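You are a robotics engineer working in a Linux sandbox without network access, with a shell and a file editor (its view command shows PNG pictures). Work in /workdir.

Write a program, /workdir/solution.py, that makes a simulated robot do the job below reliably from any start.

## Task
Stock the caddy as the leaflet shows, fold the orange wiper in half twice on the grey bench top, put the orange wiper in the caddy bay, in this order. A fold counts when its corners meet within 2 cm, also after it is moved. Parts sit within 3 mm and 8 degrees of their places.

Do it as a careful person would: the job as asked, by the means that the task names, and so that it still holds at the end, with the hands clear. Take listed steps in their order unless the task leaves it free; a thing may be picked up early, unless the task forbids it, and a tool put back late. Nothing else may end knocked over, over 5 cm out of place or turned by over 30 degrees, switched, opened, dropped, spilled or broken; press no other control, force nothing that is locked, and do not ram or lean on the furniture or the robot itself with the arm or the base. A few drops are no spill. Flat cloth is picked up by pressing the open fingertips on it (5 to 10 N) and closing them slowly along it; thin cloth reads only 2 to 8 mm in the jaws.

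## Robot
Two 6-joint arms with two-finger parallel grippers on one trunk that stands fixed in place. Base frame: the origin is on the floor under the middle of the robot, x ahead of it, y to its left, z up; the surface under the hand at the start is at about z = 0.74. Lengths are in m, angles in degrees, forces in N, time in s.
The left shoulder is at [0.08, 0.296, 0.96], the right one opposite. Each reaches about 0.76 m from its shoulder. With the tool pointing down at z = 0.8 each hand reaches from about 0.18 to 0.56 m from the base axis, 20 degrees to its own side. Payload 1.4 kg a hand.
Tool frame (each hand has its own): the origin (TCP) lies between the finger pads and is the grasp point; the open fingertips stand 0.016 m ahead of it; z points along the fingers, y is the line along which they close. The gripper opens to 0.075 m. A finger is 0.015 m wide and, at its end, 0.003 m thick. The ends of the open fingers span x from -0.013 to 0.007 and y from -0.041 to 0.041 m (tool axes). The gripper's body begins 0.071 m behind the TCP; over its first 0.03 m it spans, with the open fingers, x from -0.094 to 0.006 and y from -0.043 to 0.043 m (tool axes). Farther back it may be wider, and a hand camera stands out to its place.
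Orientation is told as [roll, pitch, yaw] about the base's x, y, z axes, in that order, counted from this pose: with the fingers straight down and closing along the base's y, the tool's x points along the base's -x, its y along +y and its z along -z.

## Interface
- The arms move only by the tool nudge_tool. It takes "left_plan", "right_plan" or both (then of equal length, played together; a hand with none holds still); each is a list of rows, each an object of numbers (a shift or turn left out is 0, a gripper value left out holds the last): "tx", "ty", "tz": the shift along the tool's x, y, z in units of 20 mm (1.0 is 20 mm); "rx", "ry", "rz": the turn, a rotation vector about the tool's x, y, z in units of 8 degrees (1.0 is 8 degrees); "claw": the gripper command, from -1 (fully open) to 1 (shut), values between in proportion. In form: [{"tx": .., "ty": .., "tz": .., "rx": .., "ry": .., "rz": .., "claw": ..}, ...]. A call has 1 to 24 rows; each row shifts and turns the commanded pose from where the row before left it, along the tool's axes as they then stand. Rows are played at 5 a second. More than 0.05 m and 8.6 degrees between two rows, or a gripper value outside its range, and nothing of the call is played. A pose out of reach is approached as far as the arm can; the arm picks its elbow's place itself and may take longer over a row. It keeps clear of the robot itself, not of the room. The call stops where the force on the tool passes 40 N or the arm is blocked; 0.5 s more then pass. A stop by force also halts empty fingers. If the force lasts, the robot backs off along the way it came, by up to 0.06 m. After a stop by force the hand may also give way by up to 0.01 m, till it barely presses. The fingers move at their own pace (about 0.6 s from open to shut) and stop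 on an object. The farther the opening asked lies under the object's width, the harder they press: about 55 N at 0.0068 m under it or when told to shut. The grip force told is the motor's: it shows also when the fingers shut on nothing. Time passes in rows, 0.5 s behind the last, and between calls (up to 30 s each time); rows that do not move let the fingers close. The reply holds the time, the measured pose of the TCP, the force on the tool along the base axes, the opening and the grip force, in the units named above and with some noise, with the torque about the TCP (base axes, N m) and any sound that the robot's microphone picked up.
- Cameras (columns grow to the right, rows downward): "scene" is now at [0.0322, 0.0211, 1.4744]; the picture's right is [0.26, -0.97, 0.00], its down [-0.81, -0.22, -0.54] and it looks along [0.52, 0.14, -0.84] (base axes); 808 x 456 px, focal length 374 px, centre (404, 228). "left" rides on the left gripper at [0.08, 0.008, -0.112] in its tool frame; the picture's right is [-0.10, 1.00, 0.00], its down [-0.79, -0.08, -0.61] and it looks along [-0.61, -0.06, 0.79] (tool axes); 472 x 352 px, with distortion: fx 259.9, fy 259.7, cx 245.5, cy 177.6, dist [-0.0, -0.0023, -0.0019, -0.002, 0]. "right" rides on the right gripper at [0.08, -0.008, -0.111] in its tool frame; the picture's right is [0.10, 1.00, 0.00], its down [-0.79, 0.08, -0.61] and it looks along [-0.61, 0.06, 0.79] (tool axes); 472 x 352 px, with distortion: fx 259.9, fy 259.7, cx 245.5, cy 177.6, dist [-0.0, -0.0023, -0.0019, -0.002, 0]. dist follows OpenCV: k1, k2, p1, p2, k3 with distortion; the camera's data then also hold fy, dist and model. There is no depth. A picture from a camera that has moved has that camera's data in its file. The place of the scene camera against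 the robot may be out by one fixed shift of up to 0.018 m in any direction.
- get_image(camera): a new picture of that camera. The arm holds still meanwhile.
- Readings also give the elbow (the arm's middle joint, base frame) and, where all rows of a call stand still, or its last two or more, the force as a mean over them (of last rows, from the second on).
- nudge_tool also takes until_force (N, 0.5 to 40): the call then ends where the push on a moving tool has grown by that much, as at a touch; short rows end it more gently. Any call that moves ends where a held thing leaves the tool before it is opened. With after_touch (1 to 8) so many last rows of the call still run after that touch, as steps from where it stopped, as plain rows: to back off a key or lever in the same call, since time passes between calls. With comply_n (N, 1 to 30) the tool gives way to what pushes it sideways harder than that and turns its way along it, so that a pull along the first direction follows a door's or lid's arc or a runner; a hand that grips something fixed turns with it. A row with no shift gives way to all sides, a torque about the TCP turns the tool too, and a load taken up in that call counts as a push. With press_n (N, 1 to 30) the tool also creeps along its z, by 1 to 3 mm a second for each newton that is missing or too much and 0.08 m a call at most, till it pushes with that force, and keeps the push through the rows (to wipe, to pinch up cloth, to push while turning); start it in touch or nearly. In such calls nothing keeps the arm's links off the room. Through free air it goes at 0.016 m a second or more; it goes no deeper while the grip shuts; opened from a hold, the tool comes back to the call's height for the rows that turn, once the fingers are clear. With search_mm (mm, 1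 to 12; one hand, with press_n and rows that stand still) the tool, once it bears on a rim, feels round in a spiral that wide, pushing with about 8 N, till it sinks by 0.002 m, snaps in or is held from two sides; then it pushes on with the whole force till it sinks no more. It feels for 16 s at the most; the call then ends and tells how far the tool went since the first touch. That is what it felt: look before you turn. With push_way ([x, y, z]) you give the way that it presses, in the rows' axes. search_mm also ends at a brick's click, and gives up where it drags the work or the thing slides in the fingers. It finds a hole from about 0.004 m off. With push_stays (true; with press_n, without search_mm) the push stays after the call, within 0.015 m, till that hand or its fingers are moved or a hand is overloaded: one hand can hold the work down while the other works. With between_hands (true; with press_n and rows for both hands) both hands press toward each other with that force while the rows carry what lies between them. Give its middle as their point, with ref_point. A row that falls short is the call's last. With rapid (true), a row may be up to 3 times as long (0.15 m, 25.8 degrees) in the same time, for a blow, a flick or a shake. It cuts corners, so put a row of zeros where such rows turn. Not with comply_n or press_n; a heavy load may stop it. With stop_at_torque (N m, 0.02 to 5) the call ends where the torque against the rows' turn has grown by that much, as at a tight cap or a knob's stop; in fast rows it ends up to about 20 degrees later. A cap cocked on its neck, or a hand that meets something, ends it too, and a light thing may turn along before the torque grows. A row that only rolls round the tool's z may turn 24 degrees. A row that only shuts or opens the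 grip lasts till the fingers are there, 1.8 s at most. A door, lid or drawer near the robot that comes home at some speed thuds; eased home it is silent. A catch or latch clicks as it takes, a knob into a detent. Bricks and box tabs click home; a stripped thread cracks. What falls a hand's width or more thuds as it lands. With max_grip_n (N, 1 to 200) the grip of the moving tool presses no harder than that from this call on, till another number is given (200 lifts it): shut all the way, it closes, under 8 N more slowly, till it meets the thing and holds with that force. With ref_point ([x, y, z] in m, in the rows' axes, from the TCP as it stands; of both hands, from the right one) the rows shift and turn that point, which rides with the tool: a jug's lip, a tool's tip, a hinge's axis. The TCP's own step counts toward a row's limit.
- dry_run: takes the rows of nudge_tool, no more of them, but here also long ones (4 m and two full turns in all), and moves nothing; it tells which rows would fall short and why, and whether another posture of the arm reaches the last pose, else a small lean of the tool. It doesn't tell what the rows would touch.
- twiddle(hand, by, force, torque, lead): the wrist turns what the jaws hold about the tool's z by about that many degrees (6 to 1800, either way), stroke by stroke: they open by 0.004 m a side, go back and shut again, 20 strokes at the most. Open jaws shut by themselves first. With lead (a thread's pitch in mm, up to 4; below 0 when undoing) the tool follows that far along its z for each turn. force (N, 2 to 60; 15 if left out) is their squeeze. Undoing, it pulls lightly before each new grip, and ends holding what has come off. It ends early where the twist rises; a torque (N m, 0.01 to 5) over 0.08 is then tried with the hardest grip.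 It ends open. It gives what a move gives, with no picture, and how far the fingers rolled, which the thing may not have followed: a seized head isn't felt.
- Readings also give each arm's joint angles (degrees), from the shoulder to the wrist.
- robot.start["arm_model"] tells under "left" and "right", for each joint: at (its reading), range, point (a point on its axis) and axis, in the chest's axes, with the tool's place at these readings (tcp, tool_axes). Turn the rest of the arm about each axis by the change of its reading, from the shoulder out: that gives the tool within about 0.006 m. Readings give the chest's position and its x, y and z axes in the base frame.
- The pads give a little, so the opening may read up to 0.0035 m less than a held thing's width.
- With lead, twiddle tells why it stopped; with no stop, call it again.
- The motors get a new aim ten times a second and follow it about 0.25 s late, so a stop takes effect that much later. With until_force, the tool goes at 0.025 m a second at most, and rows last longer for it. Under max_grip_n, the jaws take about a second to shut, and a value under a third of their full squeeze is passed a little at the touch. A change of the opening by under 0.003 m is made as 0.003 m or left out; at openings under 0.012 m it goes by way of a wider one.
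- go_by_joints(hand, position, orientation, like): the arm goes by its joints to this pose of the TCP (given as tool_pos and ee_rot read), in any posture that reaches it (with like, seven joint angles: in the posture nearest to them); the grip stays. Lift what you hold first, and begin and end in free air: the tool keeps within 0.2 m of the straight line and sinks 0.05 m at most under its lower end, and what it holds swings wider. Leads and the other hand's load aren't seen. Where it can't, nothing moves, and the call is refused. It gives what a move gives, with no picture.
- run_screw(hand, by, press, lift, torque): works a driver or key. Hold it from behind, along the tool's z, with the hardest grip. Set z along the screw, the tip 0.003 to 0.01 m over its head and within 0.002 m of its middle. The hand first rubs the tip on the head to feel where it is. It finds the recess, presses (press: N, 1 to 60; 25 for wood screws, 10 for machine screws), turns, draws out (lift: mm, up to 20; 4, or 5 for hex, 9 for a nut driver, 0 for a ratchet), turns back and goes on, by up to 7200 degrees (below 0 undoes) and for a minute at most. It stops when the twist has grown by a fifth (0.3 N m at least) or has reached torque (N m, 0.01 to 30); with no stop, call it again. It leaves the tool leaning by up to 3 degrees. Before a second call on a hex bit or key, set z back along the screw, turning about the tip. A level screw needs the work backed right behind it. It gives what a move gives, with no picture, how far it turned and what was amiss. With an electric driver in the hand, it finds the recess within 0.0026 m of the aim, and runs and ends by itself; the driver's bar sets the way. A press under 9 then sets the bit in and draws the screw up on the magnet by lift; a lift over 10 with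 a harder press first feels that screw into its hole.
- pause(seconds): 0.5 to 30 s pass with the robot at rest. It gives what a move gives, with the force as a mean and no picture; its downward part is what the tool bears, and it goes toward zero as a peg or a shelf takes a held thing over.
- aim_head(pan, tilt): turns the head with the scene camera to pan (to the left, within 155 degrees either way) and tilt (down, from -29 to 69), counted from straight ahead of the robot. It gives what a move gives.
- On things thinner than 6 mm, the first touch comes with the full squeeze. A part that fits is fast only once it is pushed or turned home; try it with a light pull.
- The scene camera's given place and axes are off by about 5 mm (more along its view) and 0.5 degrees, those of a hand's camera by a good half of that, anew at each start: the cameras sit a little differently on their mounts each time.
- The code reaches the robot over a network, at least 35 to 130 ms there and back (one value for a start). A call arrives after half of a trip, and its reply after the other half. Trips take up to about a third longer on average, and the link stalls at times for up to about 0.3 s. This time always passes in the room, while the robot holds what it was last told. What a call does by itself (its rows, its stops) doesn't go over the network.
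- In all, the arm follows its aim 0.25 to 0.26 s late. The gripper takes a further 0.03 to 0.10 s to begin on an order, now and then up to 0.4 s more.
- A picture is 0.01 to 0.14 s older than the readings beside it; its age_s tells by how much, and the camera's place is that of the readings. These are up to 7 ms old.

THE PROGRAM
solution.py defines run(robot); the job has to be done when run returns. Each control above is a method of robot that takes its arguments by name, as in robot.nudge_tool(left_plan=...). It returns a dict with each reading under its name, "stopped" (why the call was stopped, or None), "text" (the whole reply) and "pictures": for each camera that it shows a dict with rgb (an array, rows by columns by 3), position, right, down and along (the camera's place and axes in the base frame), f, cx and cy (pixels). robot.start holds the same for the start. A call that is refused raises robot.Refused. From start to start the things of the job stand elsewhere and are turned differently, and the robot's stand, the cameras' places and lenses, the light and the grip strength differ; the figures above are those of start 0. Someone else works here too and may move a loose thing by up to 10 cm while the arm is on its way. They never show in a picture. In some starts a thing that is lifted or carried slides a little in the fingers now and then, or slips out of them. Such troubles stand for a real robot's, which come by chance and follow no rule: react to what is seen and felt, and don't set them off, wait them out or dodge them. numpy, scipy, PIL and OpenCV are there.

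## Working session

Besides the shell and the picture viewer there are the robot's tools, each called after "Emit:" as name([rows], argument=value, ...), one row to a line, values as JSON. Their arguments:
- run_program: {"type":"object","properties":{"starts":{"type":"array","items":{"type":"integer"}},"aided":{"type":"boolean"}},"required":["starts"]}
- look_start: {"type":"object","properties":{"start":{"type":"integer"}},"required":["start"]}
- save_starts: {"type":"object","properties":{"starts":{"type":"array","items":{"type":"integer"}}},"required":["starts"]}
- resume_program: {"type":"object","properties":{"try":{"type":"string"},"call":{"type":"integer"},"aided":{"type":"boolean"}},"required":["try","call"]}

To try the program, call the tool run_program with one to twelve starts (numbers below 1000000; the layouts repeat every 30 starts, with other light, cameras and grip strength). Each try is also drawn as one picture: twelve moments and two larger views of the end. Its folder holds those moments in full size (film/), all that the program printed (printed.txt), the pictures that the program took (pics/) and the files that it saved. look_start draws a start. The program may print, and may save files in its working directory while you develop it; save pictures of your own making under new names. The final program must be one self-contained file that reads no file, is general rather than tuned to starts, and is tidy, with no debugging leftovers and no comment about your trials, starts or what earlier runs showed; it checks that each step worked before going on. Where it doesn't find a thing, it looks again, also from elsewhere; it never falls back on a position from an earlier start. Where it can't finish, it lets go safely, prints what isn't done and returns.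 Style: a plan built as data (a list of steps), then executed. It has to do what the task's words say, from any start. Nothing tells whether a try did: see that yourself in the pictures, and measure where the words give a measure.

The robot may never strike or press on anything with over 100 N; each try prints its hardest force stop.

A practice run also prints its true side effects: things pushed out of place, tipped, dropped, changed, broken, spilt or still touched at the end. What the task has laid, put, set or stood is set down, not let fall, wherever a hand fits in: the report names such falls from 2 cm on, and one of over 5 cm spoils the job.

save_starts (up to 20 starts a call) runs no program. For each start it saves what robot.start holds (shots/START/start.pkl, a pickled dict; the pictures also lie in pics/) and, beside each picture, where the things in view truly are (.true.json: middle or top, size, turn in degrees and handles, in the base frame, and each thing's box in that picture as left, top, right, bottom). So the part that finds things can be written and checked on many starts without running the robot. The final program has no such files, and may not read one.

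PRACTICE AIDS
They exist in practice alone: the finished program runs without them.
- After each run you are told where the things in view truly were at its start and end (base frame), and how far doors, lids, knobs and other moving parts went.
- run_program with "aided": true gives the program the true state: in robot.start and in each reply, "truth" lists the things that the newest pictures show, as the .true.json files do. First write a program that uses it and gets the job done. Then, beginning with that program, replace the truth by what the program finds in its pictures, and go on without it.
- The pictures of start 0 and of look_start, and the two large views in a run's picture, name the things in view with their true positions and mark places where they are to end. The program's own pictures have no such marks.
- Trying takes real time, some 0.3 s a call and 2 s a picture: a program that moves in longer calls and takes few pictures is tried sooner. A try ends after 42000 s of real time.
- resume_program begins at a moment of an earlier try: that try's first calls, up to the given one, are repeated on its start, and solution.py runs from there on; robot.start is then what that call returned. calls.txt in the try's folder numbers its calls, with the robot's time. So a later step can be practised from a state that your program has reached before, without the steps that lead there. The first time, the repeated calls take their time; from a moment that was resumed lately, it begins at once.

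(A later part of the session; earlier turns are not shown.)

```bash
cd /workdir/dev; for s in 0 3 7; do tail -3 ../runs/119_start$s/log.txt | cut -c1-200; tail -3 ../runs/119_start$s/printed.txt | cut -c1-200; ls ../runs/119_start$s | grep -v pkl | tr '\n' ' '; done; cat dbg.py
```

```text
    raise RuntimeError('input and output rank must be > 0')
RuntimeError: input and output rank must be > 0

calls.txt film film.png log.txt moves.txt pics printed.txt solution.py     raise RuntimeError('input and output rank must be > 0')
RuntimeError: input and output rank must be > 0

calls.txt film film.png log.txt moves.txt pics printed.txt solution.py     raise RuntimeError('input and output rank must be > 0')
RuntimeError: input and output rank must be > 0

calls.txt film film.png log.txt moves.txt pics printed.txt solution.py # ---- dev only
import pickle as _pk, time as _time, os as _os
np.set_printoptions(precision=4, suppress=True, linewidth=200)
class _D: n=0; t0=_time.time(); truth={}; calls=0; time=0; on=True; last=None; tag=''
def dbg(*a):
    if _D.on: print(f'[{_time.time()-_D.t0:.0f}s c{_D.calls} t{_D.time}]',*a,file=open('log.txt','a'))
    else: print(*a)
def dbg_move(rig,hand,reply,options):
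    arm=rig.arms[hand]
    print(f'c{_D.calls} t{reply["time"]}',hand,'at',arm.point,'off',np.round((arm.read[:3,3]-pose_at(hand,arm.aim)[:3,3])*1e3,1),np.round(arm.angles-arm.aim,2),'F',arm.force,'open',arm.opening,options,reply['stopped'],
          [l for l in reply['text'].split('\n') if not l.startswith(('left_','right_','time:','chest','head pan')) and 'joints allow' not in l],file=open('moves.txt','a'))
def dbg_view(rig,camera,view):
    d=dict(vars(view)); d['rgb']=np.clip(np.round(view.rgb),0,255).astype(np.uint8)
    view.n=_D.n
    _pk.dump(dict(view=d,cam=camera,truth=_D.truth,calls=_D.calls),open(f'v{_D.n:03d}_{camera}.pkl','wb')); _D.n+=1
def dbg_save(name,**k):
    if _D.on: _pk.dump(k,open(f's{_D.n:03d}_{name}.pkl','wb'))
def dbg_img(name,im):
    if _D.on: cv2.imwrite(f'i{_D.n:03d}_{name}.png',np.clip(im,0,255).astype(np.uint8)[...,::-1])
class Rec:
    def __init__(s,r):
        s._r=r; s.start=r.start; s.Refused=r.Refused; s._t(r.start)
    def _t(s,rep):
        _D.last=rep; _D.time=rep.get('time',_D.time)
        _D.truth={**_D.truth,**{t['name']:t for t in rep.get('truth') or []}}
    def __getattr__(s,n):
        def f(**k):
            rep=getattr(s._r,n)(**k); _D.calls+=1; s._t(rep); return rep
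        return f
def load_view(f):
    d=_pk.load(open(f,'rb')); v=View.__new__(View); vars(v).update(d['view']); v.rgb=v.rgb.astype(np.float32); v.truth=d['truth']; v.cam=d['cam']; v.calls=d['calls']; return v
def start_sig(robot):
    p=robot.start['pictures']; return tuple(np.round(np.r_[p['scene']['position'],robot.start['head pan, tilt']],3).tolist())
def dev_setup(robot,park=True):
    rig=Rig(robot); sig=start_sig(robot) if 'left' in robot.start.get('pictures',{}) else None
    if park:
        rig.swing({h:park_pose(h) for h in SIDE}); rig.take(robot.aim_head(pan=0,tilt=57))
    if sig in _CAL or (sig is None and _USE):
        c=_CAL[sig or _USE]
        for h,a in rig.arms.items(): a.errors,a.camera_error=map(np.array,c['arms'][h])
        rig.scene_error=np.array(c['scene']); caddy=np.array(c['caddy'])
    else:
        view=rig.look('scene'); seen=find_caddy(view)
        caddy=calibrate(rig,dev_room(seen))
        rig.scene_error=fit_scene_camera(view,caddy,seen)
    dbg_save('cal',sig=sig,caddy=caddy,arms={h:(a.errors,a.camera_error) for h,a in rig.arms.items()},scene=rig.scene_error)
    _D.caddy=caddy
    return rig,caddy
def mine(points): return np.array(points)
def W(tag=''):
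    if 'orange wiper' not in _D.truth: return
    w=_D.truth['orange wiper']; c=mine(w['own_corners']); dbg('wiper',tag,np.round(c,3).tolist(),w['lies_open'],w['top_z'],'sides',np.round(np.linalg.norm(c-np.roll(c,1,0),axis=1),3)); return c
def dev_room(caddy):
    cx,cy=caddy[:2,3]
    lx,ly=_D.truth['leaflet']['centre'][:2] if 'leaflet' in _D.truth else (cx+0.35,cy-0.08)
    return Room(caddy,cx-0.19,cy+0.385,pose_of([lx,ly,BENCH_Z])@turn_about_z(_D.truth['leaflet']['yaw']+90 if 'leaflet' in _D.truth else 0)@small_motion([-0.097,0,0,0,np.radians(LEAFLET_LEAN),0]),{**{k:Part(k,at_height(carry(caddy,k.socket),BAY_Z)) for k in KINDS},**{k.name:Part(k,at_height(_D.truth[k.name]['centre'],BENCH_Z)) for k in KINDS if k.name in _D.truth}})
def FE(tag):
    c=W(tag)
    if c is None: return
    d=lambda i,j:np.linalg.norm(c[i]-c[j]); dbg(tag,'fold1 err',np.round(min([d(0,1),d(2,3)],[d(0,3),d(1,2)],key=max),4),'all',round(max(d(i,j) for i in range(4) for j in range(i)),4))
def survey(rig,tag):
    o=Outline(rig.look('scene')); dbg('#',tag,round(o.area,4)); dbg('tips',[(np.round(c.point[:2],3).tolist(),round(c.angle),c.lengths.tolist(),round(float(c.blunt),3)) for c in o.corners]); FE('# '+tag); return o
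def SE(tag):
    c=W(tag)
    if c is None: return
    pairs=min([(0,1),(3,2)],[(0,3),(1,2)],key=lambda ps:max(np.linalg.norm(c[i]-c[j]) for i,j in ps))
    u=unit(at_height(c[list(pairs[0])].mean(0)-c[list(pairs[1])].mean(0),0)); u*=np.sign(u[0]); w=np.cross(u,UP)
    dbg('strip errors (along, out)',[(np.round(c[i,:2],3).tolist(),np.round(1e3*np.array([(c[i]-c[j])@u,(c[i]-c[j])@w,c[i,2]-c[j,2]])).tolist()) for i,j in pairs])
```

```bash
cd /workdir/dev; python3 sc.py x $(python3 cyc.py 119_start0:start,drawn,triangle,spread 119_start1:start,drawn,triangle,spread 119_start10:start,drawn,triangle,spread 119_start15:start,drawn,triangle,spread) 11 0.85 95; grep -c . /dev/null; python3 cyc.py 119_start0:start,drawn,triangle,spread 119_start1:start,drawn,triangle,spread 119_start10:start,drawn,triangle,spread 119_start15:start,drawn,triangle,spread | tr ',' '\n' | wc -l
```

```text
0
80
```

View /workdir/view/v.png

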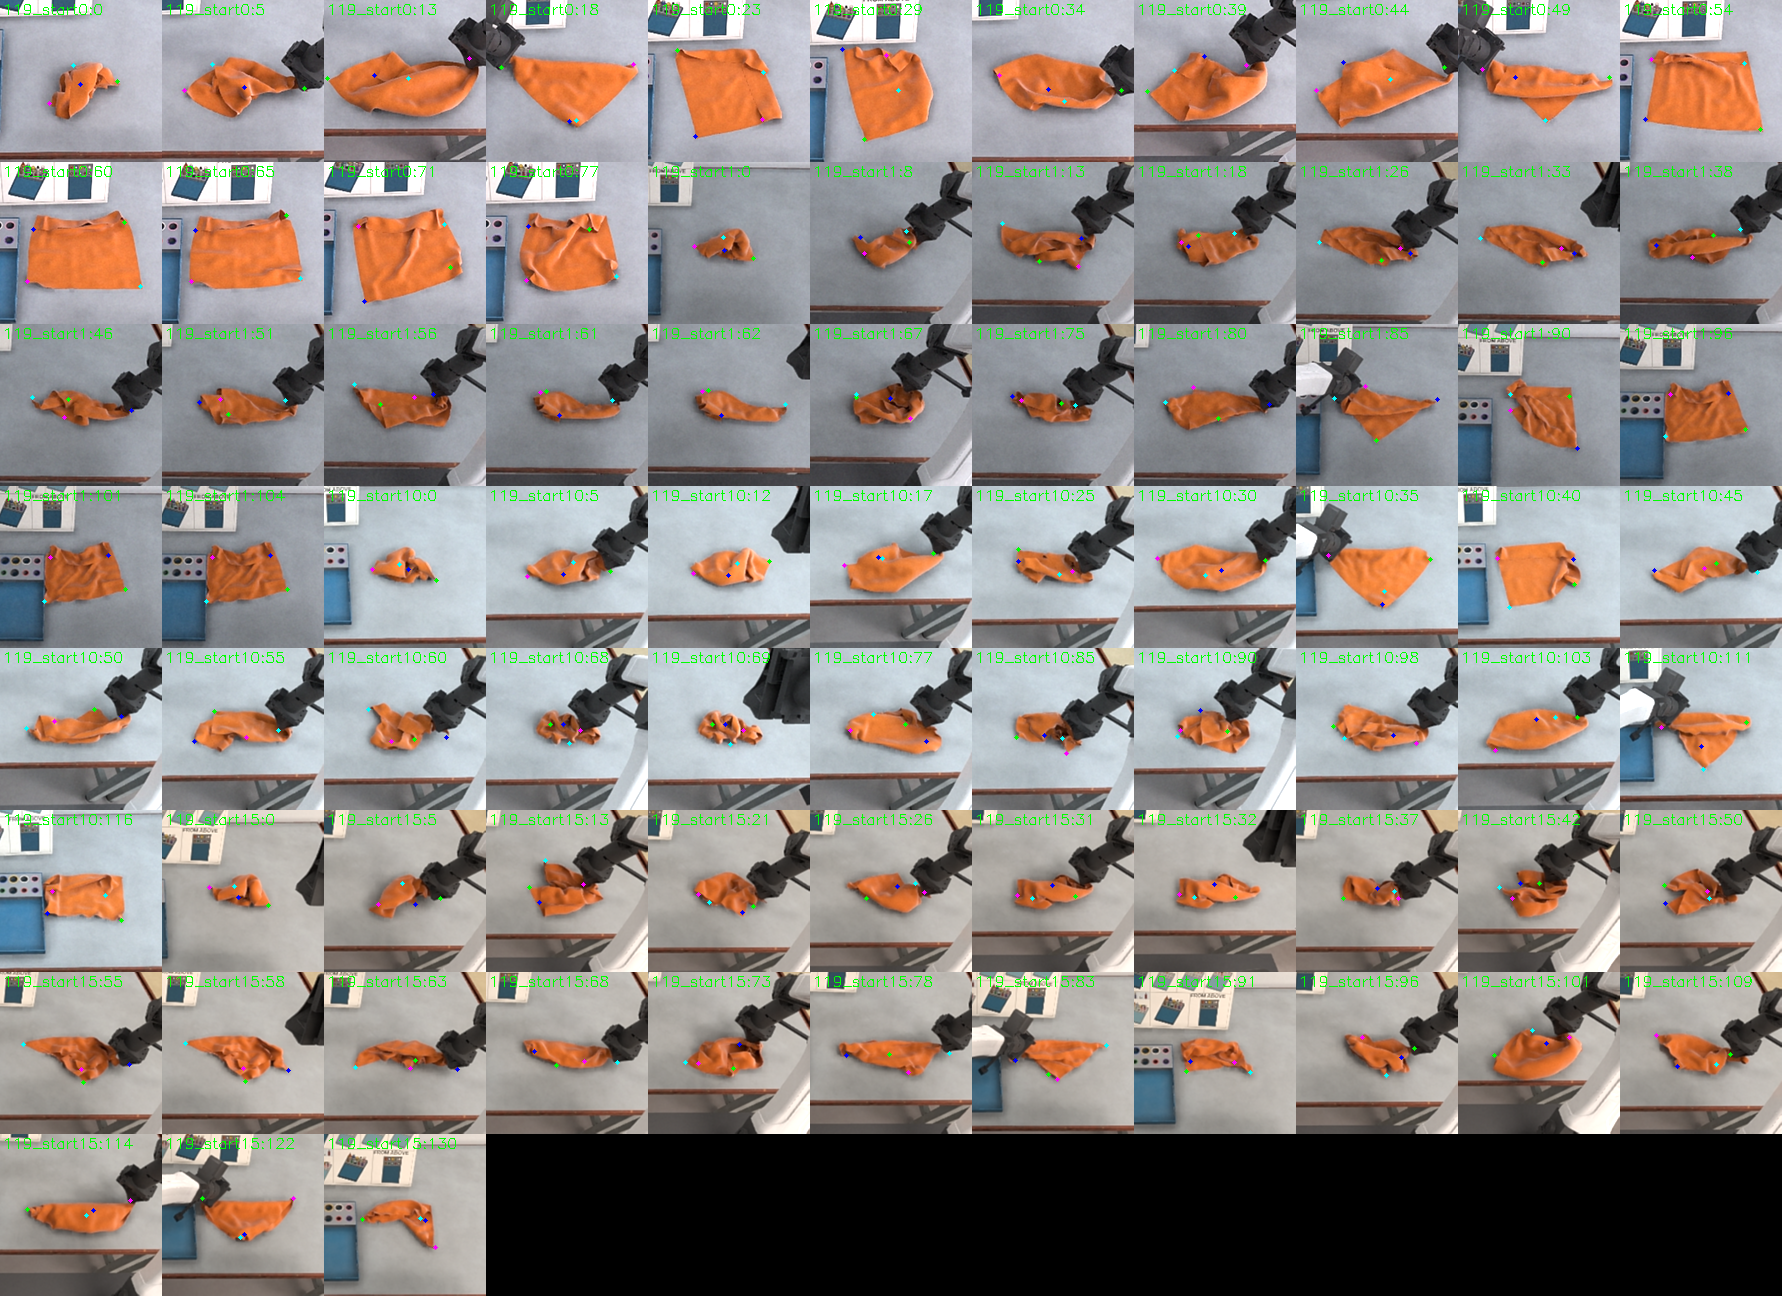

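```bash
cd /workdir/dev; tail -12 ../runs/119_start0/printed.txt | cut -c1-160; python3 sc.py x $(python3 cyc.py 119_start2:start,drawn,triangle,spread 119_start22:start,drawn,triangle,spread 119_start25:start,drawn,triangle,spread 119_start4:start,drawn,triangle,spread) 11 0.85 95
```

```text
(no output)
```

View /workdir/view/v.png

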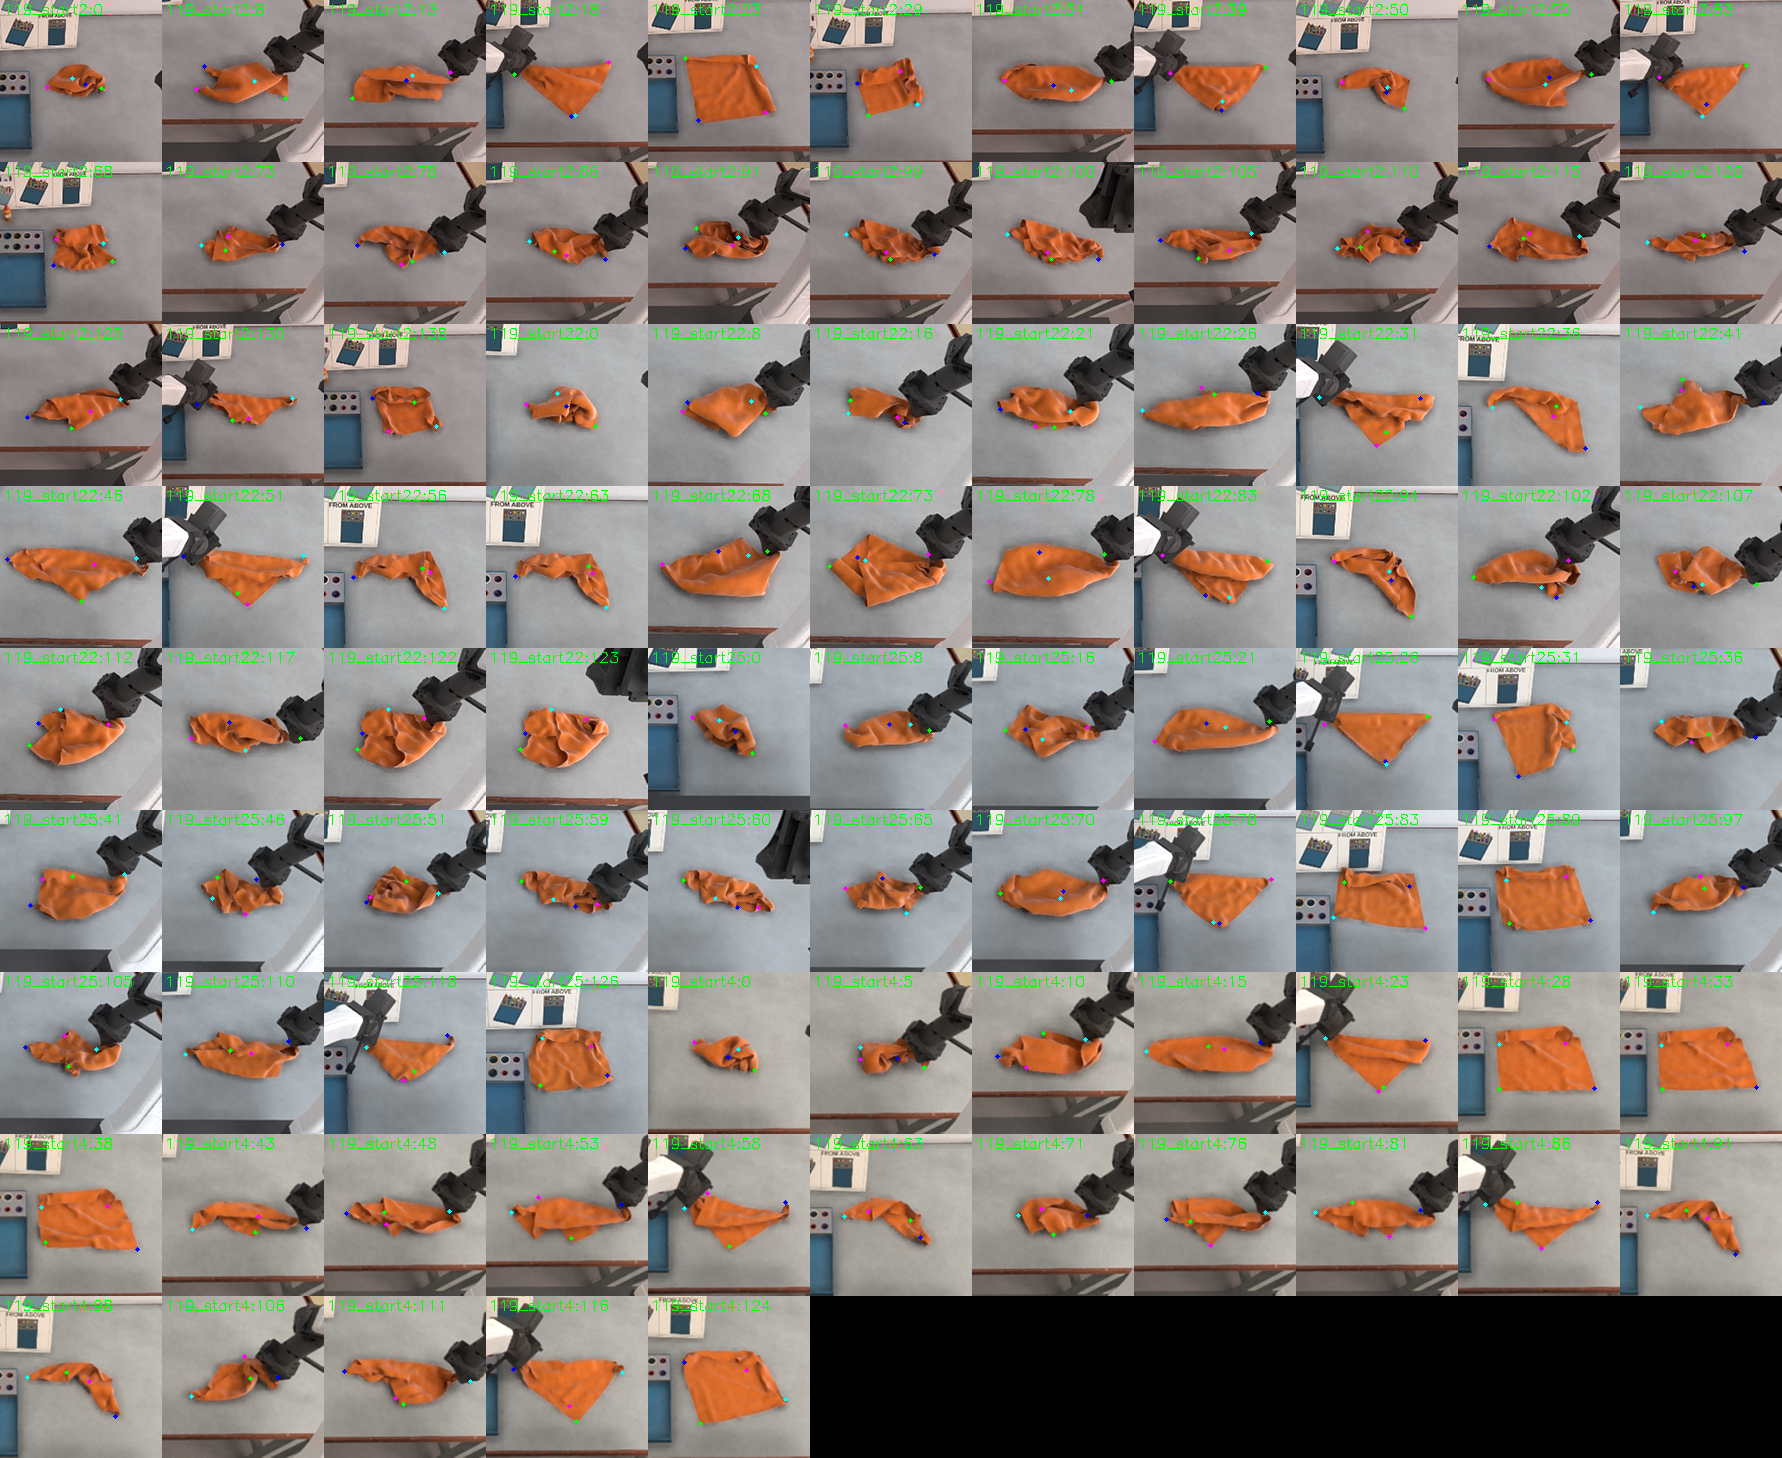

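```bash
cd /workdir/dev; cat > an1.py <<'E'
import re,sys,numpy as np,ast
for R in sys.argv[1:]:
    print('==',R); hang=None; op=None
    for l in open(f'../runs/{R}/log.txt'):
        m=re.match(r'\[\d+s c(\d+) t([\d.]+)\] (.*)',l)
        if not m: continue
        c,t,x=m.groups()
        if x.startswith('closed'): op=x[7:]
        if x.startswith('wiper hanging'): hang=np.array(ast.literal_eval(x[x.index('[['):x.index(']]')+2])); top=x[x.index(']]')+2:].split()[1]
        if x.startswith('# drawn'):
            z=np.sort(hang[:,2])[::-1]; print(c,t,op,'top',top,'z',np.round(z-0.74,2),'len',x[8:13])
        if x.startswith(('# tri','RESULT','TROUB')): print('   ',x[:50])
E
python3 an1.py 119_start1 119_start15 119_start22 119_start2 | cut -c1-110; cat src/40_room.py
```

```text
== 119_start1
32 58.6 [0.0078] top 1.187 z [0.39 0.27 0.19 0.15] len 0.212
50 98.5 [0.0017] top 1.156 z [0.38 0.22 0.14 0.05] len 0.274
68 139.3 [0.002] top 1.155 z [0.38 0.19 0.12 0.07] len 0.233
97 197.9 [0.0046] top 1.164 z [0.38 0.25 0.17 0.07] len 0.275
    TROUBLE spread the fingers did not catch the wiper
    RESULT spread False
142 290.7 [0.002] top 1.154 z [0.41 0.16 0.14 0.07] len 0.320
171 350.4 [0.0032] top 1.156 z [0.4  0.19 0.16 0.07] len 0.300
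189 391.5 [0.0017] top 1.158 z [0.42 0.17 0.13 0.03] len 0.285
207 432.6 [0.0026] top 1.158 z [0.41 0.19 0.16 0.06] len 0.263
224 469.2 [0.0017] top 1.156 z [0.4  0.17 0.14 0.07] len 0.252
    TROUBLE spread the wiper does not fall open
    RESULT spread False
245 509.3 [0.0017] top 1.162 z [0.32 0.29 0.1  0.1 ] len 0.191
276 571.0 [0.0038] top 1.161 z [0.39 0.26 0.2  0.12] len 0.208
294 609.0 [0.0014] top 1.165 z [0.43 0.16 0.14 0.04] len 0.313
    # triangle
    RESULT spread False
    RESULT spread False
    TROUBLE spread the fingers did not catch the wiper
    RESULT spread False
    TROUBLE spread the hands cannot take the wiper whe
    RESULT spread False
== 119_start15
22 38.1 [0.0024] top 1.218 z [0.42 0.36 0.29 0.23] len 0.215
56 104.6 [0.0026] top 1.152 z [0.4  0.21 0.16 0.08] len 0.190
90 173.3 [0.0031] top 1.156 z [0.37 0.28 0.15 0.13] len 0.209
111 217.8 [0.0026] top 1.167 z [0.41 0.41 0.24 0.15] len 0.248
129 255.2 [0.0018] top 1.155 z [0.33 0.24 0.11 0.09] len 0.240
    TROUBLE spread the wiper does not fall open
    RESULT spread False
152 298.9 [0.0029] top 1.195 z [0.4  0.4  0.26 0.18] len 0.197
172 342.1 [0.0026] top 1.165 z [0.37 0.25 0.18 0.13] len 0.165
202 400.3 [0.0031] top 1.178 z [0.4  0.34 0.2  0.12] len 0.191
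220 440.5 [0.0024] top 1.169 z [0.42 0.24 0.19 0.09] len 0.323
    TROUBLE spread the hands cannot take the wiper whe
    RESULT spread False
245 483.6 [0.0029] top 1.192 z [0.41 0.27 0.23 0.13] len 0.311
264 523.7 [0.0024] top 1.174 z [0.4  0.23 0.17 0.09] len 0.303
283 561.7 [0.0015] top 1.157 z [0.37 0.28 0.13 0.08] len 0.222
302 602.9 [0.0022] top 1.165 z [0.4  0.19 0.18 0.06] len 0.349
    # triangle
    RESULT spread False
370 731.9 [0.002] top 1.171 z [0.43 0.35 0.25 0.2 ] len 0.220
390 771.5 [0.0022] top 1.159 z [0.37 0.22 0.18 0.08] len 0.255
425 836.3 [0.0037] top 1.169 z [0.41 0.28 0.2  0.12] len 0.251
444 874.5 [0.0015] top 1.154 z [0.41 0.17 0.15 0.03] len 0.335
    # triangle
    RESULT spread False
== 119_start22
32 55.8 [0.0027] top 1.174 z [0.32 0.3  0.16 0.14] len 0.240
64 122.0 [0.0046] top 1.161 z [0.36 0.36 0.26 0.23] len 0.176
83 166.3 [0.0008] top 1.161 z [0.34 0.22 0.14 0.09] len 0.222
100 205.4 [0.0015] top 1.164 z [0.39 0.19 0.15 0.05] len 0.319
    # triangle
    RESULT spread False
153 312.8 [0.003] top 1.16 z [0.42 0.23 0.19 0.07] len 0.297
170 350.1 [0.0019] top 1.154 z [0.41 0.17 0.14 0.02] len 0.352
    # triangle
    RESULT spread False
    TROUBLE spread the fingers did not catch the wiper
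    RESULT spread False
250 508.8 [0.0015] top 1.165 z [0.38 0.24 0.14 0.07] len 0.293
267 550.7 [0.0019] top 1.157 z [0.41 0.16 0.15 0.03] len 0.280
283 591.7 [0.0015] top 1.159 z [0.41 0.16 0.14 0.02] len 0.333
    # triangle
    RESULT spread False
374 767.0 [0.0046] top 1.172 z [0.41 0.27 0.21 0.09] len 0.247
393 811.7 [0.0027] top 1.171 z [0.39 0.2  0.19 0.1 ] len 0.250
411 861.8 [0.003] top 1.152 z [0.36 0.26 0.14 0.08] len 0.243
430 906.6 [0.0023] top 1.163 z [0.42 0.19 0.19 0.09] len 0.276
447 948.4 [0.0023] top 1.161 z [0.38 0.27 0.13 0.08] len 0.226
    TROUBLE spread the wiper does not fall open
    RESULT spread False
== 119_start2
34 57.8 [0.0088] top 1.151 z [0.31 0.27 0.11 0.07] len 0.277
52 94.3 [0.0014] top 1.164 z [0.42 0.16 0.15 0.03] len 0.344
    # triangle
    RESULT spread False
    RESULT spread False
126 235.7 [0.002] top 1.161 z [0.42 0.17 0.16 0.08] len 0.360
    # triangle
    RESULT spread False
207 384.8 [0.0023] top 1.166 z [0.42 0.18 0.17 0.07] len 0.346
    # triangle
    RESULT spread False
276 527.9 [0.0022] top 1.166 z [0.4  0.2  0.17 0.06] len 0.256
296 570.1 [0.0022] top 1.179 z [0.41 0.3  0.21 0.13] len 0.279
329 628.8 [0.0038] top 1.164 z [0.37 0.21 0.2  0.09] len 0.249
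347 666.2 [0.0014] top 1.165 z [0.34 0.27 0.12 0.09] len 0.226
377 728.2 [0.0025] top 1.17 z [0.39 0.24 0.19 0.1 ] len 0.252
    TROUBLE spread the wiper does not fall open
    RESULT spread False
399 769.7 [0.0029] top 1.157 z [0.41 0.2  0.15 0.04] len 0.305
417 805.9 [0.002] top 1.159 z [0.41 0.18 0.16 0.05] len 0.252
435 842.2 [0.0022] top 1.159 z [0.42 0.17 0.17 0.03] len 0.285
455 881.3 [0.0029] top 1.174 z [0.4  0.24 0.21 0.08] len 0.293
474 924.6 [0.0023] top 1.156 z [0.4  0.17 0.17 0.02] len 0.322
    # triangle
    RESULT spread False
# ---------------------------------------------------------------- keeping clear

# Balls along an arm: shares of shoulder, elbow and the two wrist points, and the radius.
ARM_BALLS = np.array([(0, 1 - s, s, 0, 0.045) for s in np.linspace(0, 1.06, 6)] + [(0, 0, 0.3, 0.7, 0.042)])
WRIST_MOTOR = 0.055, 0.03
TRUNK = (-0.3, -0.44, 0.825), (0.166, 0.44, 0.94)
# The leaflet's frame stands in the middle of its lower edge and leans back with it.
LEAFLET_LEAN, LEAFLET_BOX = 35.0, ((0, -0.215, -0.02), (0.3, 0.215, 0.33))
TWEAKS = np.array(list(product(range(-70, 71, 10), range(-70, 71, 10), (-30, 0, 30))), float)


def other(hand):
    return "left" if hand == "right" else "right"


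def box_distance(points, low, high):
    outside = np.maximum(np.subtract(low, points), points - high)
    return np.linalg.norm(np.maximum(outside, 0), axis=-1) + np.minimum(outside.max(-1), 0)


def arm_balls(hand, points, axes, opening):
    """Middles and radii of balls that fill hand and arm at these tool points and axes."""
    balls = hand_balls(hand, opening)
    joints = arm_points(hand, solve_arm(hand, points, axes)[0])
    root, _, first, second = np.moveaxis(joints, -2, 0)
    motor = second + WRIST_MOTOR[0] * unit(np.cross(second - first, np.cross(UP, root - arm_root(hand))))
    middles = [points[..., None, :] + balls[:, :3] @ np.swapaxes(axes, -1, -2), ARM_BALLS[:, :4] @ joints, motor[..., None, :]]
    return np.concatenate(middles, -2), np.r_[balls[:, 3], ARM_BALLS[:, 4], WRIST_MOTOR[1]]


def balls_at(hand, pose, opening=0.04):
    return arm_balls(hand, pose[:3, 3], pose[:3, :3], opening)


def balls_apart(balls, others):
    """The least gap between an arm in many postures and the other one, with the berth that the robot keeps."""
    (middles, radii), (other_middles, other_radii) = balls, others
    berth = np.select([radii > 0.04, radii > 0.025], [0.02, 0.008])
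    gaps = (cdist(middles.reshape(-1, 3), other_middles) - other_radii - berth).min(1)
    return (gaps.reshape(middles.shape[:-1]) - radii - berth).min(-1)


@dataclass
class Room:
    """What stands on and around the bench."""

    caddy: np.ndarray
    front: float
    wall: float
    leaflet: np.ndarray
    parts: dict = field(default_factory=dict)

    def distance(self, points, but=None):
        """How far points are from everything other than the bench top."""
        local = carry(np.linalg.inv(self.caddy), points)
        outer = box_distance(local, np.r_[-CADDY_HALF, 0], np.r_[CADDY_HALF, DECK_Z])
        bay = box_distance(local - BAY_MIDDLE, (-BAY_HALF, -BAY_HALF, 0), (BAY_HALF, BAY_HALF, 2))
        gaps = [np.maximum(outer, -bay), self.wall - points[..., 1], box_distance(points, *TRUNK),
                box_distance(carry(np.linalg.inv(self.leaflet), points), *LEAFLET_BOX)]
        return np.min(gaps + [part.distance(points) for kind, part in self.parts.items() if kind != but], 0)

    def clearance(self, balls, but=None):
        """The least gap that balls leave; the fingers' small ones may come down to the bench."""
        middles, radii = balls
        above = np.where(radii > 0.0075, middles[..., 2] - BENCH_Z, np.inf)
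        return (np.minimum(self.distance(middles, but), above) - radii).min(-1)


def crowding(gaps, wanted):
    """A cost that is nothing at the wanted gap and steep toward no gap."""
    return 30 * (np.maximum(wanted - gaps, 0) / wanted) ** 2 + 300 * (gaps < 0.15 * wanted)


def plan_track(room, hand, wishes, others, opening, free_end, berth, stiffness):
    """Poses that keep the wished fingertip places, turned as little as reach and clearance need.

    The first wish is where the hand is; others lists the other arm's balls at each wish.
    stiffness tells how much a turn about each of the base's axes counts.
    """
    turns = Rotation.from_rotvec(TWEAKS, degrees=True).as_matrix()
    changes = cdist(TWEAKS, TWEAKS, "sqeuclidean") / 20**2
    sizes = TWEAKS**2 @ stiffness / 35**2
    total, layers = np.where(sizes > 0, np.inf, 0), []
    for wish, beside in zip(wishes[1:], others[1:]):
        axes = turns @ wish[:3, :3]
        points = tip_of(wish) - tip_in(axes)
        fits = in_reach(hand, points, axes, spare=0.012, room=6)
        costs = sizes + 2000 + 5000 * np.maximum(0.012 - solve_arm(hand, points, axes)[1], 0)
        if fits.any():
            balls = arm_balls(hand, points[fits], axes[fits], opening)
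            costs[fits] = (sizes[fits] + crowding(room.clearance(balls), 0.02 + berth)
                           + crowding(balls_apart(balls, beside) - 0.01, 0.025 + 2 * berth))
        through = total[:, None] + changes
        layers.append((through.argmin(0), points, axes))
        total = through.min(0) + costs
    choice, track = total.argmin() if free_end else sizes.argmin(), []
    dbg('track', hand, len(wishes), round(total[choice], 1))  #dbg
    for before, points, axes in reversed(layers):
        track.insert(0, pose_of(points[choice], axes[choice]))
        choice = before[choice]
    return track


def plan_tracks(rig, room, wishes, jaws, *how):
    """Tracks for one hand or both through equally many wished poses."""
    count = len(next(iter(wishes.values())))
    tracks = {hand: [arm.pose] + list(wishes.get(hand, [arm.pose] * count)) for hand, arm in rig.arms.items()}
    for hand in wishes:
        beside = [balls_at(other(hand), pose) for pose in tracks[other(hand)]]
        widest = max(rig.arms[hand].opening, jaws.get(hand, 0))
        tracks[hand][1:] = plan_track(room, hand, tracks[hand], beside, widest, *how)
    balls = {hand: [balls_at(hand, pose, rig.arms[hand].opening) for pose in track] for hand, track in tracks.items()}
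    for gaps in [list(map(balls_apart, *balls.values()))] + [list(map(room.clearance, balls[hand])) for hand in wishes]:
        if min(gaps) < min(gaps[0] - 0.003, 0.0):
            dbg('gaps', np.round(gaps, 3))  #dbg
            raise Trouble("there is no free way for the arms")
    return {hand: tracks[hand][1:] for hand in wishes}


def follow(rig, room, wishes, free_end=True, stiffness=(1, 1, 1), **options):
    """Take hands through wished poses; where the robot refuses a posture, go on with a wider berth."""
    for berth in (0.0, 0.015, 0.03):
        tracks = plan_tracks(rig, room, wishes, options.get("jaws", {}), free_end, berth, stiffness)
        stopped = rig.move(tracks, **options)
        if stopped != "out of reach":
            break
        done = np.argmin(sum(cdist([tip_of(pose) for pose in way], [tip_of(rig.arms[hand].pose)])
                             for hand, way in wishes.items()))
        wishes = {hand: way[done:] for hand, way in wishes.items()}
    if stopped or max(gap(rig.arms[hand].pose, track[-1])[0] for hand, track in tracks.items()) > 0.045:
        raise Trouble(f"a move was cut short ({stopped or 'out of reach'})")


def heading_for(hand, pose):
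    """The tool's heading if it were stood upright, counted from the way that its arm points."""
    x, z = pose[:3, 0], pose[:3, 2]
    radial = heading_of(pose[:3, 3] - arm_root(hand))
    return radial + wrapped(heading_of(-x - x[2] / (1 - z[2]) * (z - UP)) - radial)


def turning(hand, start, end, share):
    """Axes part of the way between two poses, going round by the side that the wrist allows."""
    first, last = heading_for(hand, start), heading_for(hand, end)
    untwisted = blend(start @ turn_about_z(first), end @ turn_about_z(last), share)
    return (untwisted @ turn_about_z(-first - share * (last - first)))[:3, :3]


def tip_in(axes):
    """The point between the fingertips' rear edges, at the height of their lowest point, from the TCP."""
    return axes @ (FINGER_END + [0.007, 0, 0]) - UP * 0.015 * np.maximum(axes[..., 2:, 0], 0)


def tip_of(pose):
    return pose[:3, 3] + tip_in(pose[:3, :3])


def at_tip(tip, axes):
    return pose_of(tip - tip_in(axes), axes)


def arch(hand, start, end, height, count=8):
    """Wished poses that rise to a height, cross over and come down."""
    first, last = tip_of(start), tip_of(end)
    tops = [at_height(tip, max(tip[2], height)) for tip in (first, last)]
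    shares = np.linspace(0, 1, count - 1)
    return [at_tip(tops[0] + share * (tops[1] - tops[0]), turning(hand, start, end, share)) for share in shares] + [end]


def travel(rig, room, goals, height=BENCH_Z + 0.13, **options):
    """Take hands to poses: over an arch of a height, or directly where they are close by."""
    gaps = np.array([gap(rig.arms[hand].pose, goal) for hand, goal in goals.items()])
    close_by = (gaps < (0.06, 50)).all()
    ways = {hand: arch(hand, rig.arms[hand].pose, goal, 0 if close_by else height, 3 if close_by else 8) for hand, goal in goals.items()}
    follow(rig, room, ways, free_end=False, **options)
```

```bash
cd /workdir/dev; python3 sc.py x $(python3 cyc.py 119_start5:start,drawn,triangle,spread 119_start6:start,drawn,triangle,spread 119_start3:start,drawn,triangle,spread,back,fold1,fold2,stow 119_start7:start,drawn,triangle,spread,back,fold1) 11 0.85 95; for s in 0 4 25; do echo == $s; grep -E "RESULT|TROUB|hem |# spread|chosen|edge off|closed \[|touch" ../runs/119_start$s/log.txt | sed -E 's/np.float64//g; s/array//g; s/^\[[0-9]*s (c[0-9]*) t[0-9.]*\]/\1/; s/ +/ /g' | uniq | awk '/# spread/{n=9} n-->0' | cut -c1-170 | head -48; done
```

```text
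== 0
c82 # spread 0.0615
c82 wiper # spread [[0.35, -0.054, 0.741], [0.595, -0.011, 0.779], [0.541, -0.255, 0.742], [0.389, -0.224, 0.754]] 0.67 0.779 sides [0.175 0.252 0.253 0.156]
c82 # spread fold1 err [0.2516 0.1556] all 0.2974
c82 hem 180 [0.06 0.001 0.003 0.034] 0.72
c82 RESULT spread False
c82 hem 180 [0.06 0.001 0.003 0.034] 0.72
c82 hem cost 4.8 [ 0.3454 -0.0569 0.742 ] [ 0.403 -0.2812 0.742 ]
c82 chosen 10.5 [(14, 10, ([ 0.3634, -0.0849])), (14, 40, ([ 0.405 , -0.2492]))]
c85 chosen 12.2 [(14, 45, ([ 0.3675, -0.0824])), (14, 0, ([ 0.409 , -0.2372]))]
c90 touch {'left': (([-3.1, 3.8, -3.2]), ([-2. , 0.8, 7.1])), 'right': (([-2.6, -1.3, -0.8]), ([-0.9, 1. , 8.2]))}
c94 wiper closed [[0.357, -0.085, 0.74], [0.593, -0.011, 0.779], [0.533, -0.25, 0.745], [0.4, -0.227, 0.762]] 0.62 0.779 sides [0.15 0.25 0.249 0.136]
c102 # spread 0.0558
c102 wiper # spread [[0.639, 0.011, 0.745], [0.35, -0.044, 0.741], [0.494, -0.141, 0.741], [0.598, -0.115, 0.765]] 0.61 0.773 sides [0.134 0.294 0.174 0.11 ]
c102 # spread fold1 err [0.134 0.1736] all 0.2942
c102 RESULT spread False
c102 hem cost 102.9 [0.6369 0.0071 0.742 ] [ 0.3475 -0.0489 0.742 ]
c103 chosen 0.9 [(-29, 0, ([ 0.3531, -0.0524]))]
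c105 chosen 1.0 [(-31, 0, ([ 0.3564, -0.048 ]))]
c108 touch {'right': (([-1.1, -1.4, -0.4]), ([-0.6, -1.1, 6.4]))}
c111 wiper closed [[0.637, 0.015, 0.743], [0.378, -0.052, 0.755], [0.494, -0.141, 0.741], [0.598, -0.116, 0.765]] 0.57 0.772 sides [0.138 0.268 0.147 0.11 ]
c112 closed [0.0018]
c120 chosen 0.2 [(69, 0, ([ 0.4816, -0.1372]))]
c189 # spread 0.0686
c189 wiper # spread [[0.4, 0.019, 0.741], [0.369, -0.275, 0.741], [0.573, -0.264, 0.748], [0.586, 0.003, 0.755]] 0.77 0.777 sides [0.187 0.296 0.204 0.267]
c189 # spread fold1 err [0.1872 0.2044] all 0.3529
c189 hem 180 [0.004 0.002 0.002 0.009] 0.8
c189 RESULT spread False
c189 hem 180 [0.004 0.002 0.002 0.009] 0.8
c189 hem cost 1.6 [0.3952 0.0159 0.742 ] [ 0.3651 -0.2789 0.742 ]
c189 chosen 2.4843281182815224 [(-96, 0), (84, 0)]
c189 chosen 6.7 [(-6, 0, ([ 0.4032, -0.0161])), (-6, 0, ([ 0.3791, -0.2489]))]
c192 chosen 6.7 [(-6, 5, ([ 0.4068, -0.014 ])), (-6, 0, ([ 0.383 , -0.2429]))]
c197 touch {'left': (([-0.4, 1.6, -2. ]), ([ 0.3, -0.6, 8.7])), 'right': (([-1. , -1.8, -1.6]), ([-1.3, 0. , 8.5]))}
c209 # spread 0.0655
c209 wiper # spread [[0.569, 0.014, 0.743], [0.573, -0.244, 0.763], [0.385, -0.26, 0.742], [0.394, 0.029, 0.758]] 0.73 0.786 sides [0.176 0.259 0.19 0.29 ]
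c209 # spread fold1 err [0.1763 0.1898] all 0.33
c209 hem 180 [0.004 0. 0.003 0.017] 0.77
c209 RESULT spread False
c209 hem 180 [0.004 0. 0.003 0.017] 0.77
c209 hem cost 3.0 [0.4064 0.0301 0.742 ] [ 0.3775 -0.2641 0.742 ]
c209 chosen 2.535038743092911 [(-96, 0), (84, 0)]
c211 edge off left [(-0.012900301520378748), (-0.001914217563723408)]
c212 edge off right [(0.0034451503488585177), (0.0083809754349361)]
c216 touch {'left': (([-2.5, 0.4, -1.7]), ([ 0.2, -1.2, 5.8])), 'right': (([-3.2, -2.4, -1.6]), ([-0.6, -0.5, 5.8]))}
c224 # spread 0.0634
c224 wiper # spread [[0.569, 0.015, 0.743], [0.59, -0.24, 0.778], [0.411, -0.259, 0.741], [0.397, 0.026, 0.755]] 0.72 0.789 sides [0.173 0.258 0.184 0.286]
c224 # spread fold1 err [0.1728 0.1838] all 0.3294
c224 hem 180 [0.004 0.002 0. 0.024] 0.74
== 4
c104 # spread 0.0665
c104 wiper # spread [[0.375, -0.319, 0.748], [0.375, -0.036, 0.744], [0.536, -0.042, 0.747], [0.54, -0.258, 0.748]] 0.73 0.777 sides [0.176 0.283 0.161 0.216]
c104 # spread fold1 err [0.1759 0.1611] all 0.3204
c104 hem 180 [0.002 0.003 0.005 0.004] 0.78
c104 RESULT spread False
c104 hem 180 [0.002 0.003 0.005 0.004] 0.78
c104 hem cost 1.6 [ 0.3706 -0.0365 0.742 ] [ 0.3741 -0.3269 0.742 ]
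c104 chosen 3.2773765806713095 [(-89, 5), (-89, 0)]
c106 edge off left [(0.0026900404152861435), (0.0028676668440729253)]
c107 edge off right [(-0.000780914651581533), (0.0030059231318776353)]
c111 touch {'left': (([-1.6, 1.5, 0.8]), ([ 0. , -1.2, 7.2])), 'right': (([-3. , 1.7, -0.1]), ([ 0. , -0.1, 6.9]))}
c119 # spread 0.0653
c119 wiper # spread [[0.383, -0.323, 0.743], [0.377, -0.038, 0.749], [0.537, -0.041, 0.747], [0.54, -0.258, 0.748]] 0.7 0.777 sides [0.17 0.285 0.16 0.217]
c119 # spread fold1 err [0.17 0.16] all 0.3213
c119 hem 180 [0.003 0.004 0.005 0.005] 0.77
c119 RESULT spread False
c119 hem 180 [0.003 0.004 0.005 0.005] 0.77
c119 hem cost 2.2 [ 0.3786 -0.0342 0.742 ] [ 0.382 -0.3288 0.742 ]
c119 chosen 3.194957562646932 [(-89, 5), (-89, 0)]
c121 edge off left [(-9.770406647456316e-05), (0.002093949131533904)]
c122 edge off right [(0.001002117350219893), (0.002833138755674855)]
c126 touch {'left': (([-2.2, -0.2, 0.8]), ([-1. , 0.5, 5.5])), 'right': (([-3.5, 1.2, -0.1]), ([-1.6, -0.8, 9.1]))}
c134 # spread 0.062
c134 wiper # spread [[0.385, -0.324, 0.742], [0.403, -0.049, 0.751], [0.537, -0.041, 0.747], [0.54, -0.258, 0.748]] 0.66 0.777 sides [0.169 0.276 0.134 0.217]
c134 # spread fold1 err [0.1686 0.1343] all 0.3213
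c134 RESULT spread False
c134 hem cost 15.2 [ 0.5953 -0.0344 0.742 ] [ 0.3858 -0.3277 0.742 ]
c135 chosen 0.2 [(45, 0, ([ 0.3926, -0.3192]))]
c137 chosen 0.3 [(49, 0, ([ 0.3909, -0.3161]))]
c142 touch {'right': (([ 0.1, -0.2, 1.9]), ([-0.4, 0.7, 7.5]))}
c145 wiper closed [[0.403, -0.317, 0.741], [0.398, -0.052, 0.751], [0.536, -0.042, 0.747], [0.54, -0.258, 0.748]] 0.63 0.777 sides [0.149 0.265 0.138 0.216]
c146 closed [0.0026]
c154 chosen 2.2 [(108, 0, ([ 0.412 , -0.1494]))]
c220 # spread 0.0261
c220 wiper # spread [[0.488, -0.277, 0.741], [0.544, -0.248, 0.759], [0.562, -0.033, 0.755], [0.596, -0.118, 0.741]] 0.28 0.788 sides [0.192 0.066 0.216 0.093]
c220 # spread fold1 err [0.0656 0.0926] all 0.2554
c220 hem 180 [0.02 0.009 0.02 0.04 ] 0.31
c220 RESULT spread False
c220 hem 180 [0.02 0.009 0.02 0.04 ] 0.31
c220 hem cost 12.2 [ 0.565 -0.0219 0.742 ] [ 0.4489 -0.3116 0.742 ]
c221 chosen 2.7 [(91, 0, ([ 0.484 , -0.2999]))]
c223 chosen 2.0 [(87, 0, ([ 0.4716, -0.2838]))]
c227 touch {'right': (([-0.1, 1.1, 1.9]), ([-0.4, -0.1, 6.9]))}
c230 wiper closed [[0.485, -0.265, 0.74], [0.542, -0.251, 0.764], [0.562, -0.034, 0.755], [0.598, -0.117, 0.741]] 0.27 0.783 sides [0.186 0.063 0.218 0.092]
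c321 # spread 0.0259
c321 wiper # spread [[0.42, -0.292, 0.746], [0.596, -0.161, 0.741], [0.572, -0.028, 0.741], [0.545, -0.222, 0.764]] 0.28 0.784 sides [0.144 0.219 0.135 0.197]
c321 # spread fold1 err [0.1444 0.1351] all 0.3047
c321 hem 180 [0.05 0.033 0.006 0.04 ] 0.3
== 25
c118 # spread 0.0534
c118 wiper # spread [[0.345, -0.164, 0.741], [0.435, -0.352, 0.741], [0.534, -0.345, 0.757], [0.554, -0.102, 0.746]] 0.61 0.774 sides [0.218 0.208 0.101 0.244]
c118 # spread fold1 err [0.2181 0.1005] all 0.2769
c118 hem 180 [0.074 0.003 0.006 0.039] 0.63
c118 RESULT spread False
c118 hem 180 [0.074 0.003 0.006 0.039] 0.63
c118 hem cost 7.5 [ 0.3425 -0.166 0.742 ] [ 0.4404 -0.3604 0.742 ]
c118 hem cost 104.0 [ 0.5842 -0.0973 0.742 ] [ 0.3425 -0.166 0.742 ]
c119 chosen 0.3 [(-30, 0, ([ 0.3513, -0.1709]))]
c121 chosen 0.4 [(-33, 0, ([ 0.3524, -0.1691]))]
c125 touch {'right': (([ 0.1, -0.5, -0.1]), ([-0.4, -0.6, 6.9]))}
c229 # spread 0.0259
c229 wiper # spread [[0.393, -0.44, 0.741], [0.489, -0.287, 0.744], [0.422, -0.377, 0.745], [0.387, -0.5, 0.751]] 0.28 0.795 sides [0.061 0.181 0.112 0.128]
c229 # spread fold1 err [0.0611 0.1122] all 0.2363
c229 hem 180 [0.063 0.002 0.015 0.039] 0.3
c229 RESULT spread False
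c229 hem 180 [0.063 0.002 0.015 0.039] 0.3
c229 hem cost 8.7 [ 0.4054 -0.3379 0.742 ] [ 0.3807 -0.5652 0.742 ]
c230 chosen 0.2 [(-48, 0, ([ 0.4755, -0.3037]))]
c232 chosen 0.1 [(-45, 0, ([ 0.4707, -0.3033]))]
c235 touch {'right': (([-1.7, -0. , 0.9]), ([0.9, 0.2, 8.6]))}
c238 wiper closed [[0.391, -0.422, 0.743], [0.488, -0.335, 0.751], [0.423, -0.378, 0.741], [0.382, -0.499, 0.749]] 0.26 0.791 sides [0.078 0.131 0.079 0.128]
c311 # spread 0.0559
c311 wiper # spread [[0.546, -0.323, 0.743], [0.555, -0.098, 0.754], [0.427, -0.056, 0.741], [0.384, -0.34, 0.748]] 0.63 0.778 sides [0.163 0.225 0.135 0.287]
c311 # spread fold1 err [0.163 0.1353] all 0.2964
c311 hem 180 [0.006 0.002 0.003 0.01 ] 0.66
c311 RESULT spread False
c311 hem 180 [0.006 0.002 0.003 0.01 ] 0.66
c311 hem cost 1.9 [ 0.4327 -0.0576 0.742 ] [ 0.3875 -0.3405 0.742 ]
c311 chosen 200 None
c311 chosen 9.1 [(-9, 35, ([ 0.4387, -0.0896])), (-9, 0, ([ 0.4015, -0.3105]))]
c314 chosen 8.3 [(-9, 25, ([ 0.4384, -0.091 ])), (-9, 0, ([ 0.4016, -0.3094]))]
c319 touch {'left': (([-0.6, 1.4, -0.2]), ([0. , 0.5, 9.8])), 'right': (([-1.4, 0.2, -2.2]), ([ 2.4, -0.2, 11.6]))}
c331 # spread 0.0646
c331 wiper # spread [[0.388, -0.358, 0.741], [0.373, -0.102, 0.752], [0.539, -0.103, 0.744], [0.557, -0.312, 0.744]] 0.72 0.774 sides [0.175 0.257 0.166 0.21 ]
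c331 # spread fold1 err [0.1752 0.1662] all 0.2964
c331 RESULT spread False
c331 hem cost 107.0 [ 0.3802 -0.365 0.742 ] [ 0.6 -0.3443 0.742 ]
c332 chosen 1.2 [(64, 0, ([ 0.3923, -0.3552]))]
c334 chosen 1.0 [(63, 0, ([ 0.3917, -0.3509]))]
c338 touch {'right': (([-1.1, 1.6, -0.3]), ([-1.3, 1.8, 8.3]))}
c341 wiper closed [[0.398, -0.352, 0.752], [0.372, -0.107, 0.751], [0.538, -0.103, 0.744], [0.549, -0.316, 0.745]] 0.66 0.775 sides [0.155 0.246 0.166 0.213]
c342 closed [0.0035]
c345 chosen 3.0 [(12, 0, ([ 0.407 , -0.3234]))]
c473 # spread 0.056
c473 wiper # spread [[0.423, -0.31, 0.741], [0.382, -0.093, 0.75], [0.542, -0.106, 0.777], [0.527, -0.274, 0.751]] 0.63 0.784 sides [0.111 0.221 0.163 0.171]
c473 # spread fold1 err [0.1105 0.1628] all 0.2389
c473 hem 180 [0.049 0.004 0.002 0.022] 0.66
```

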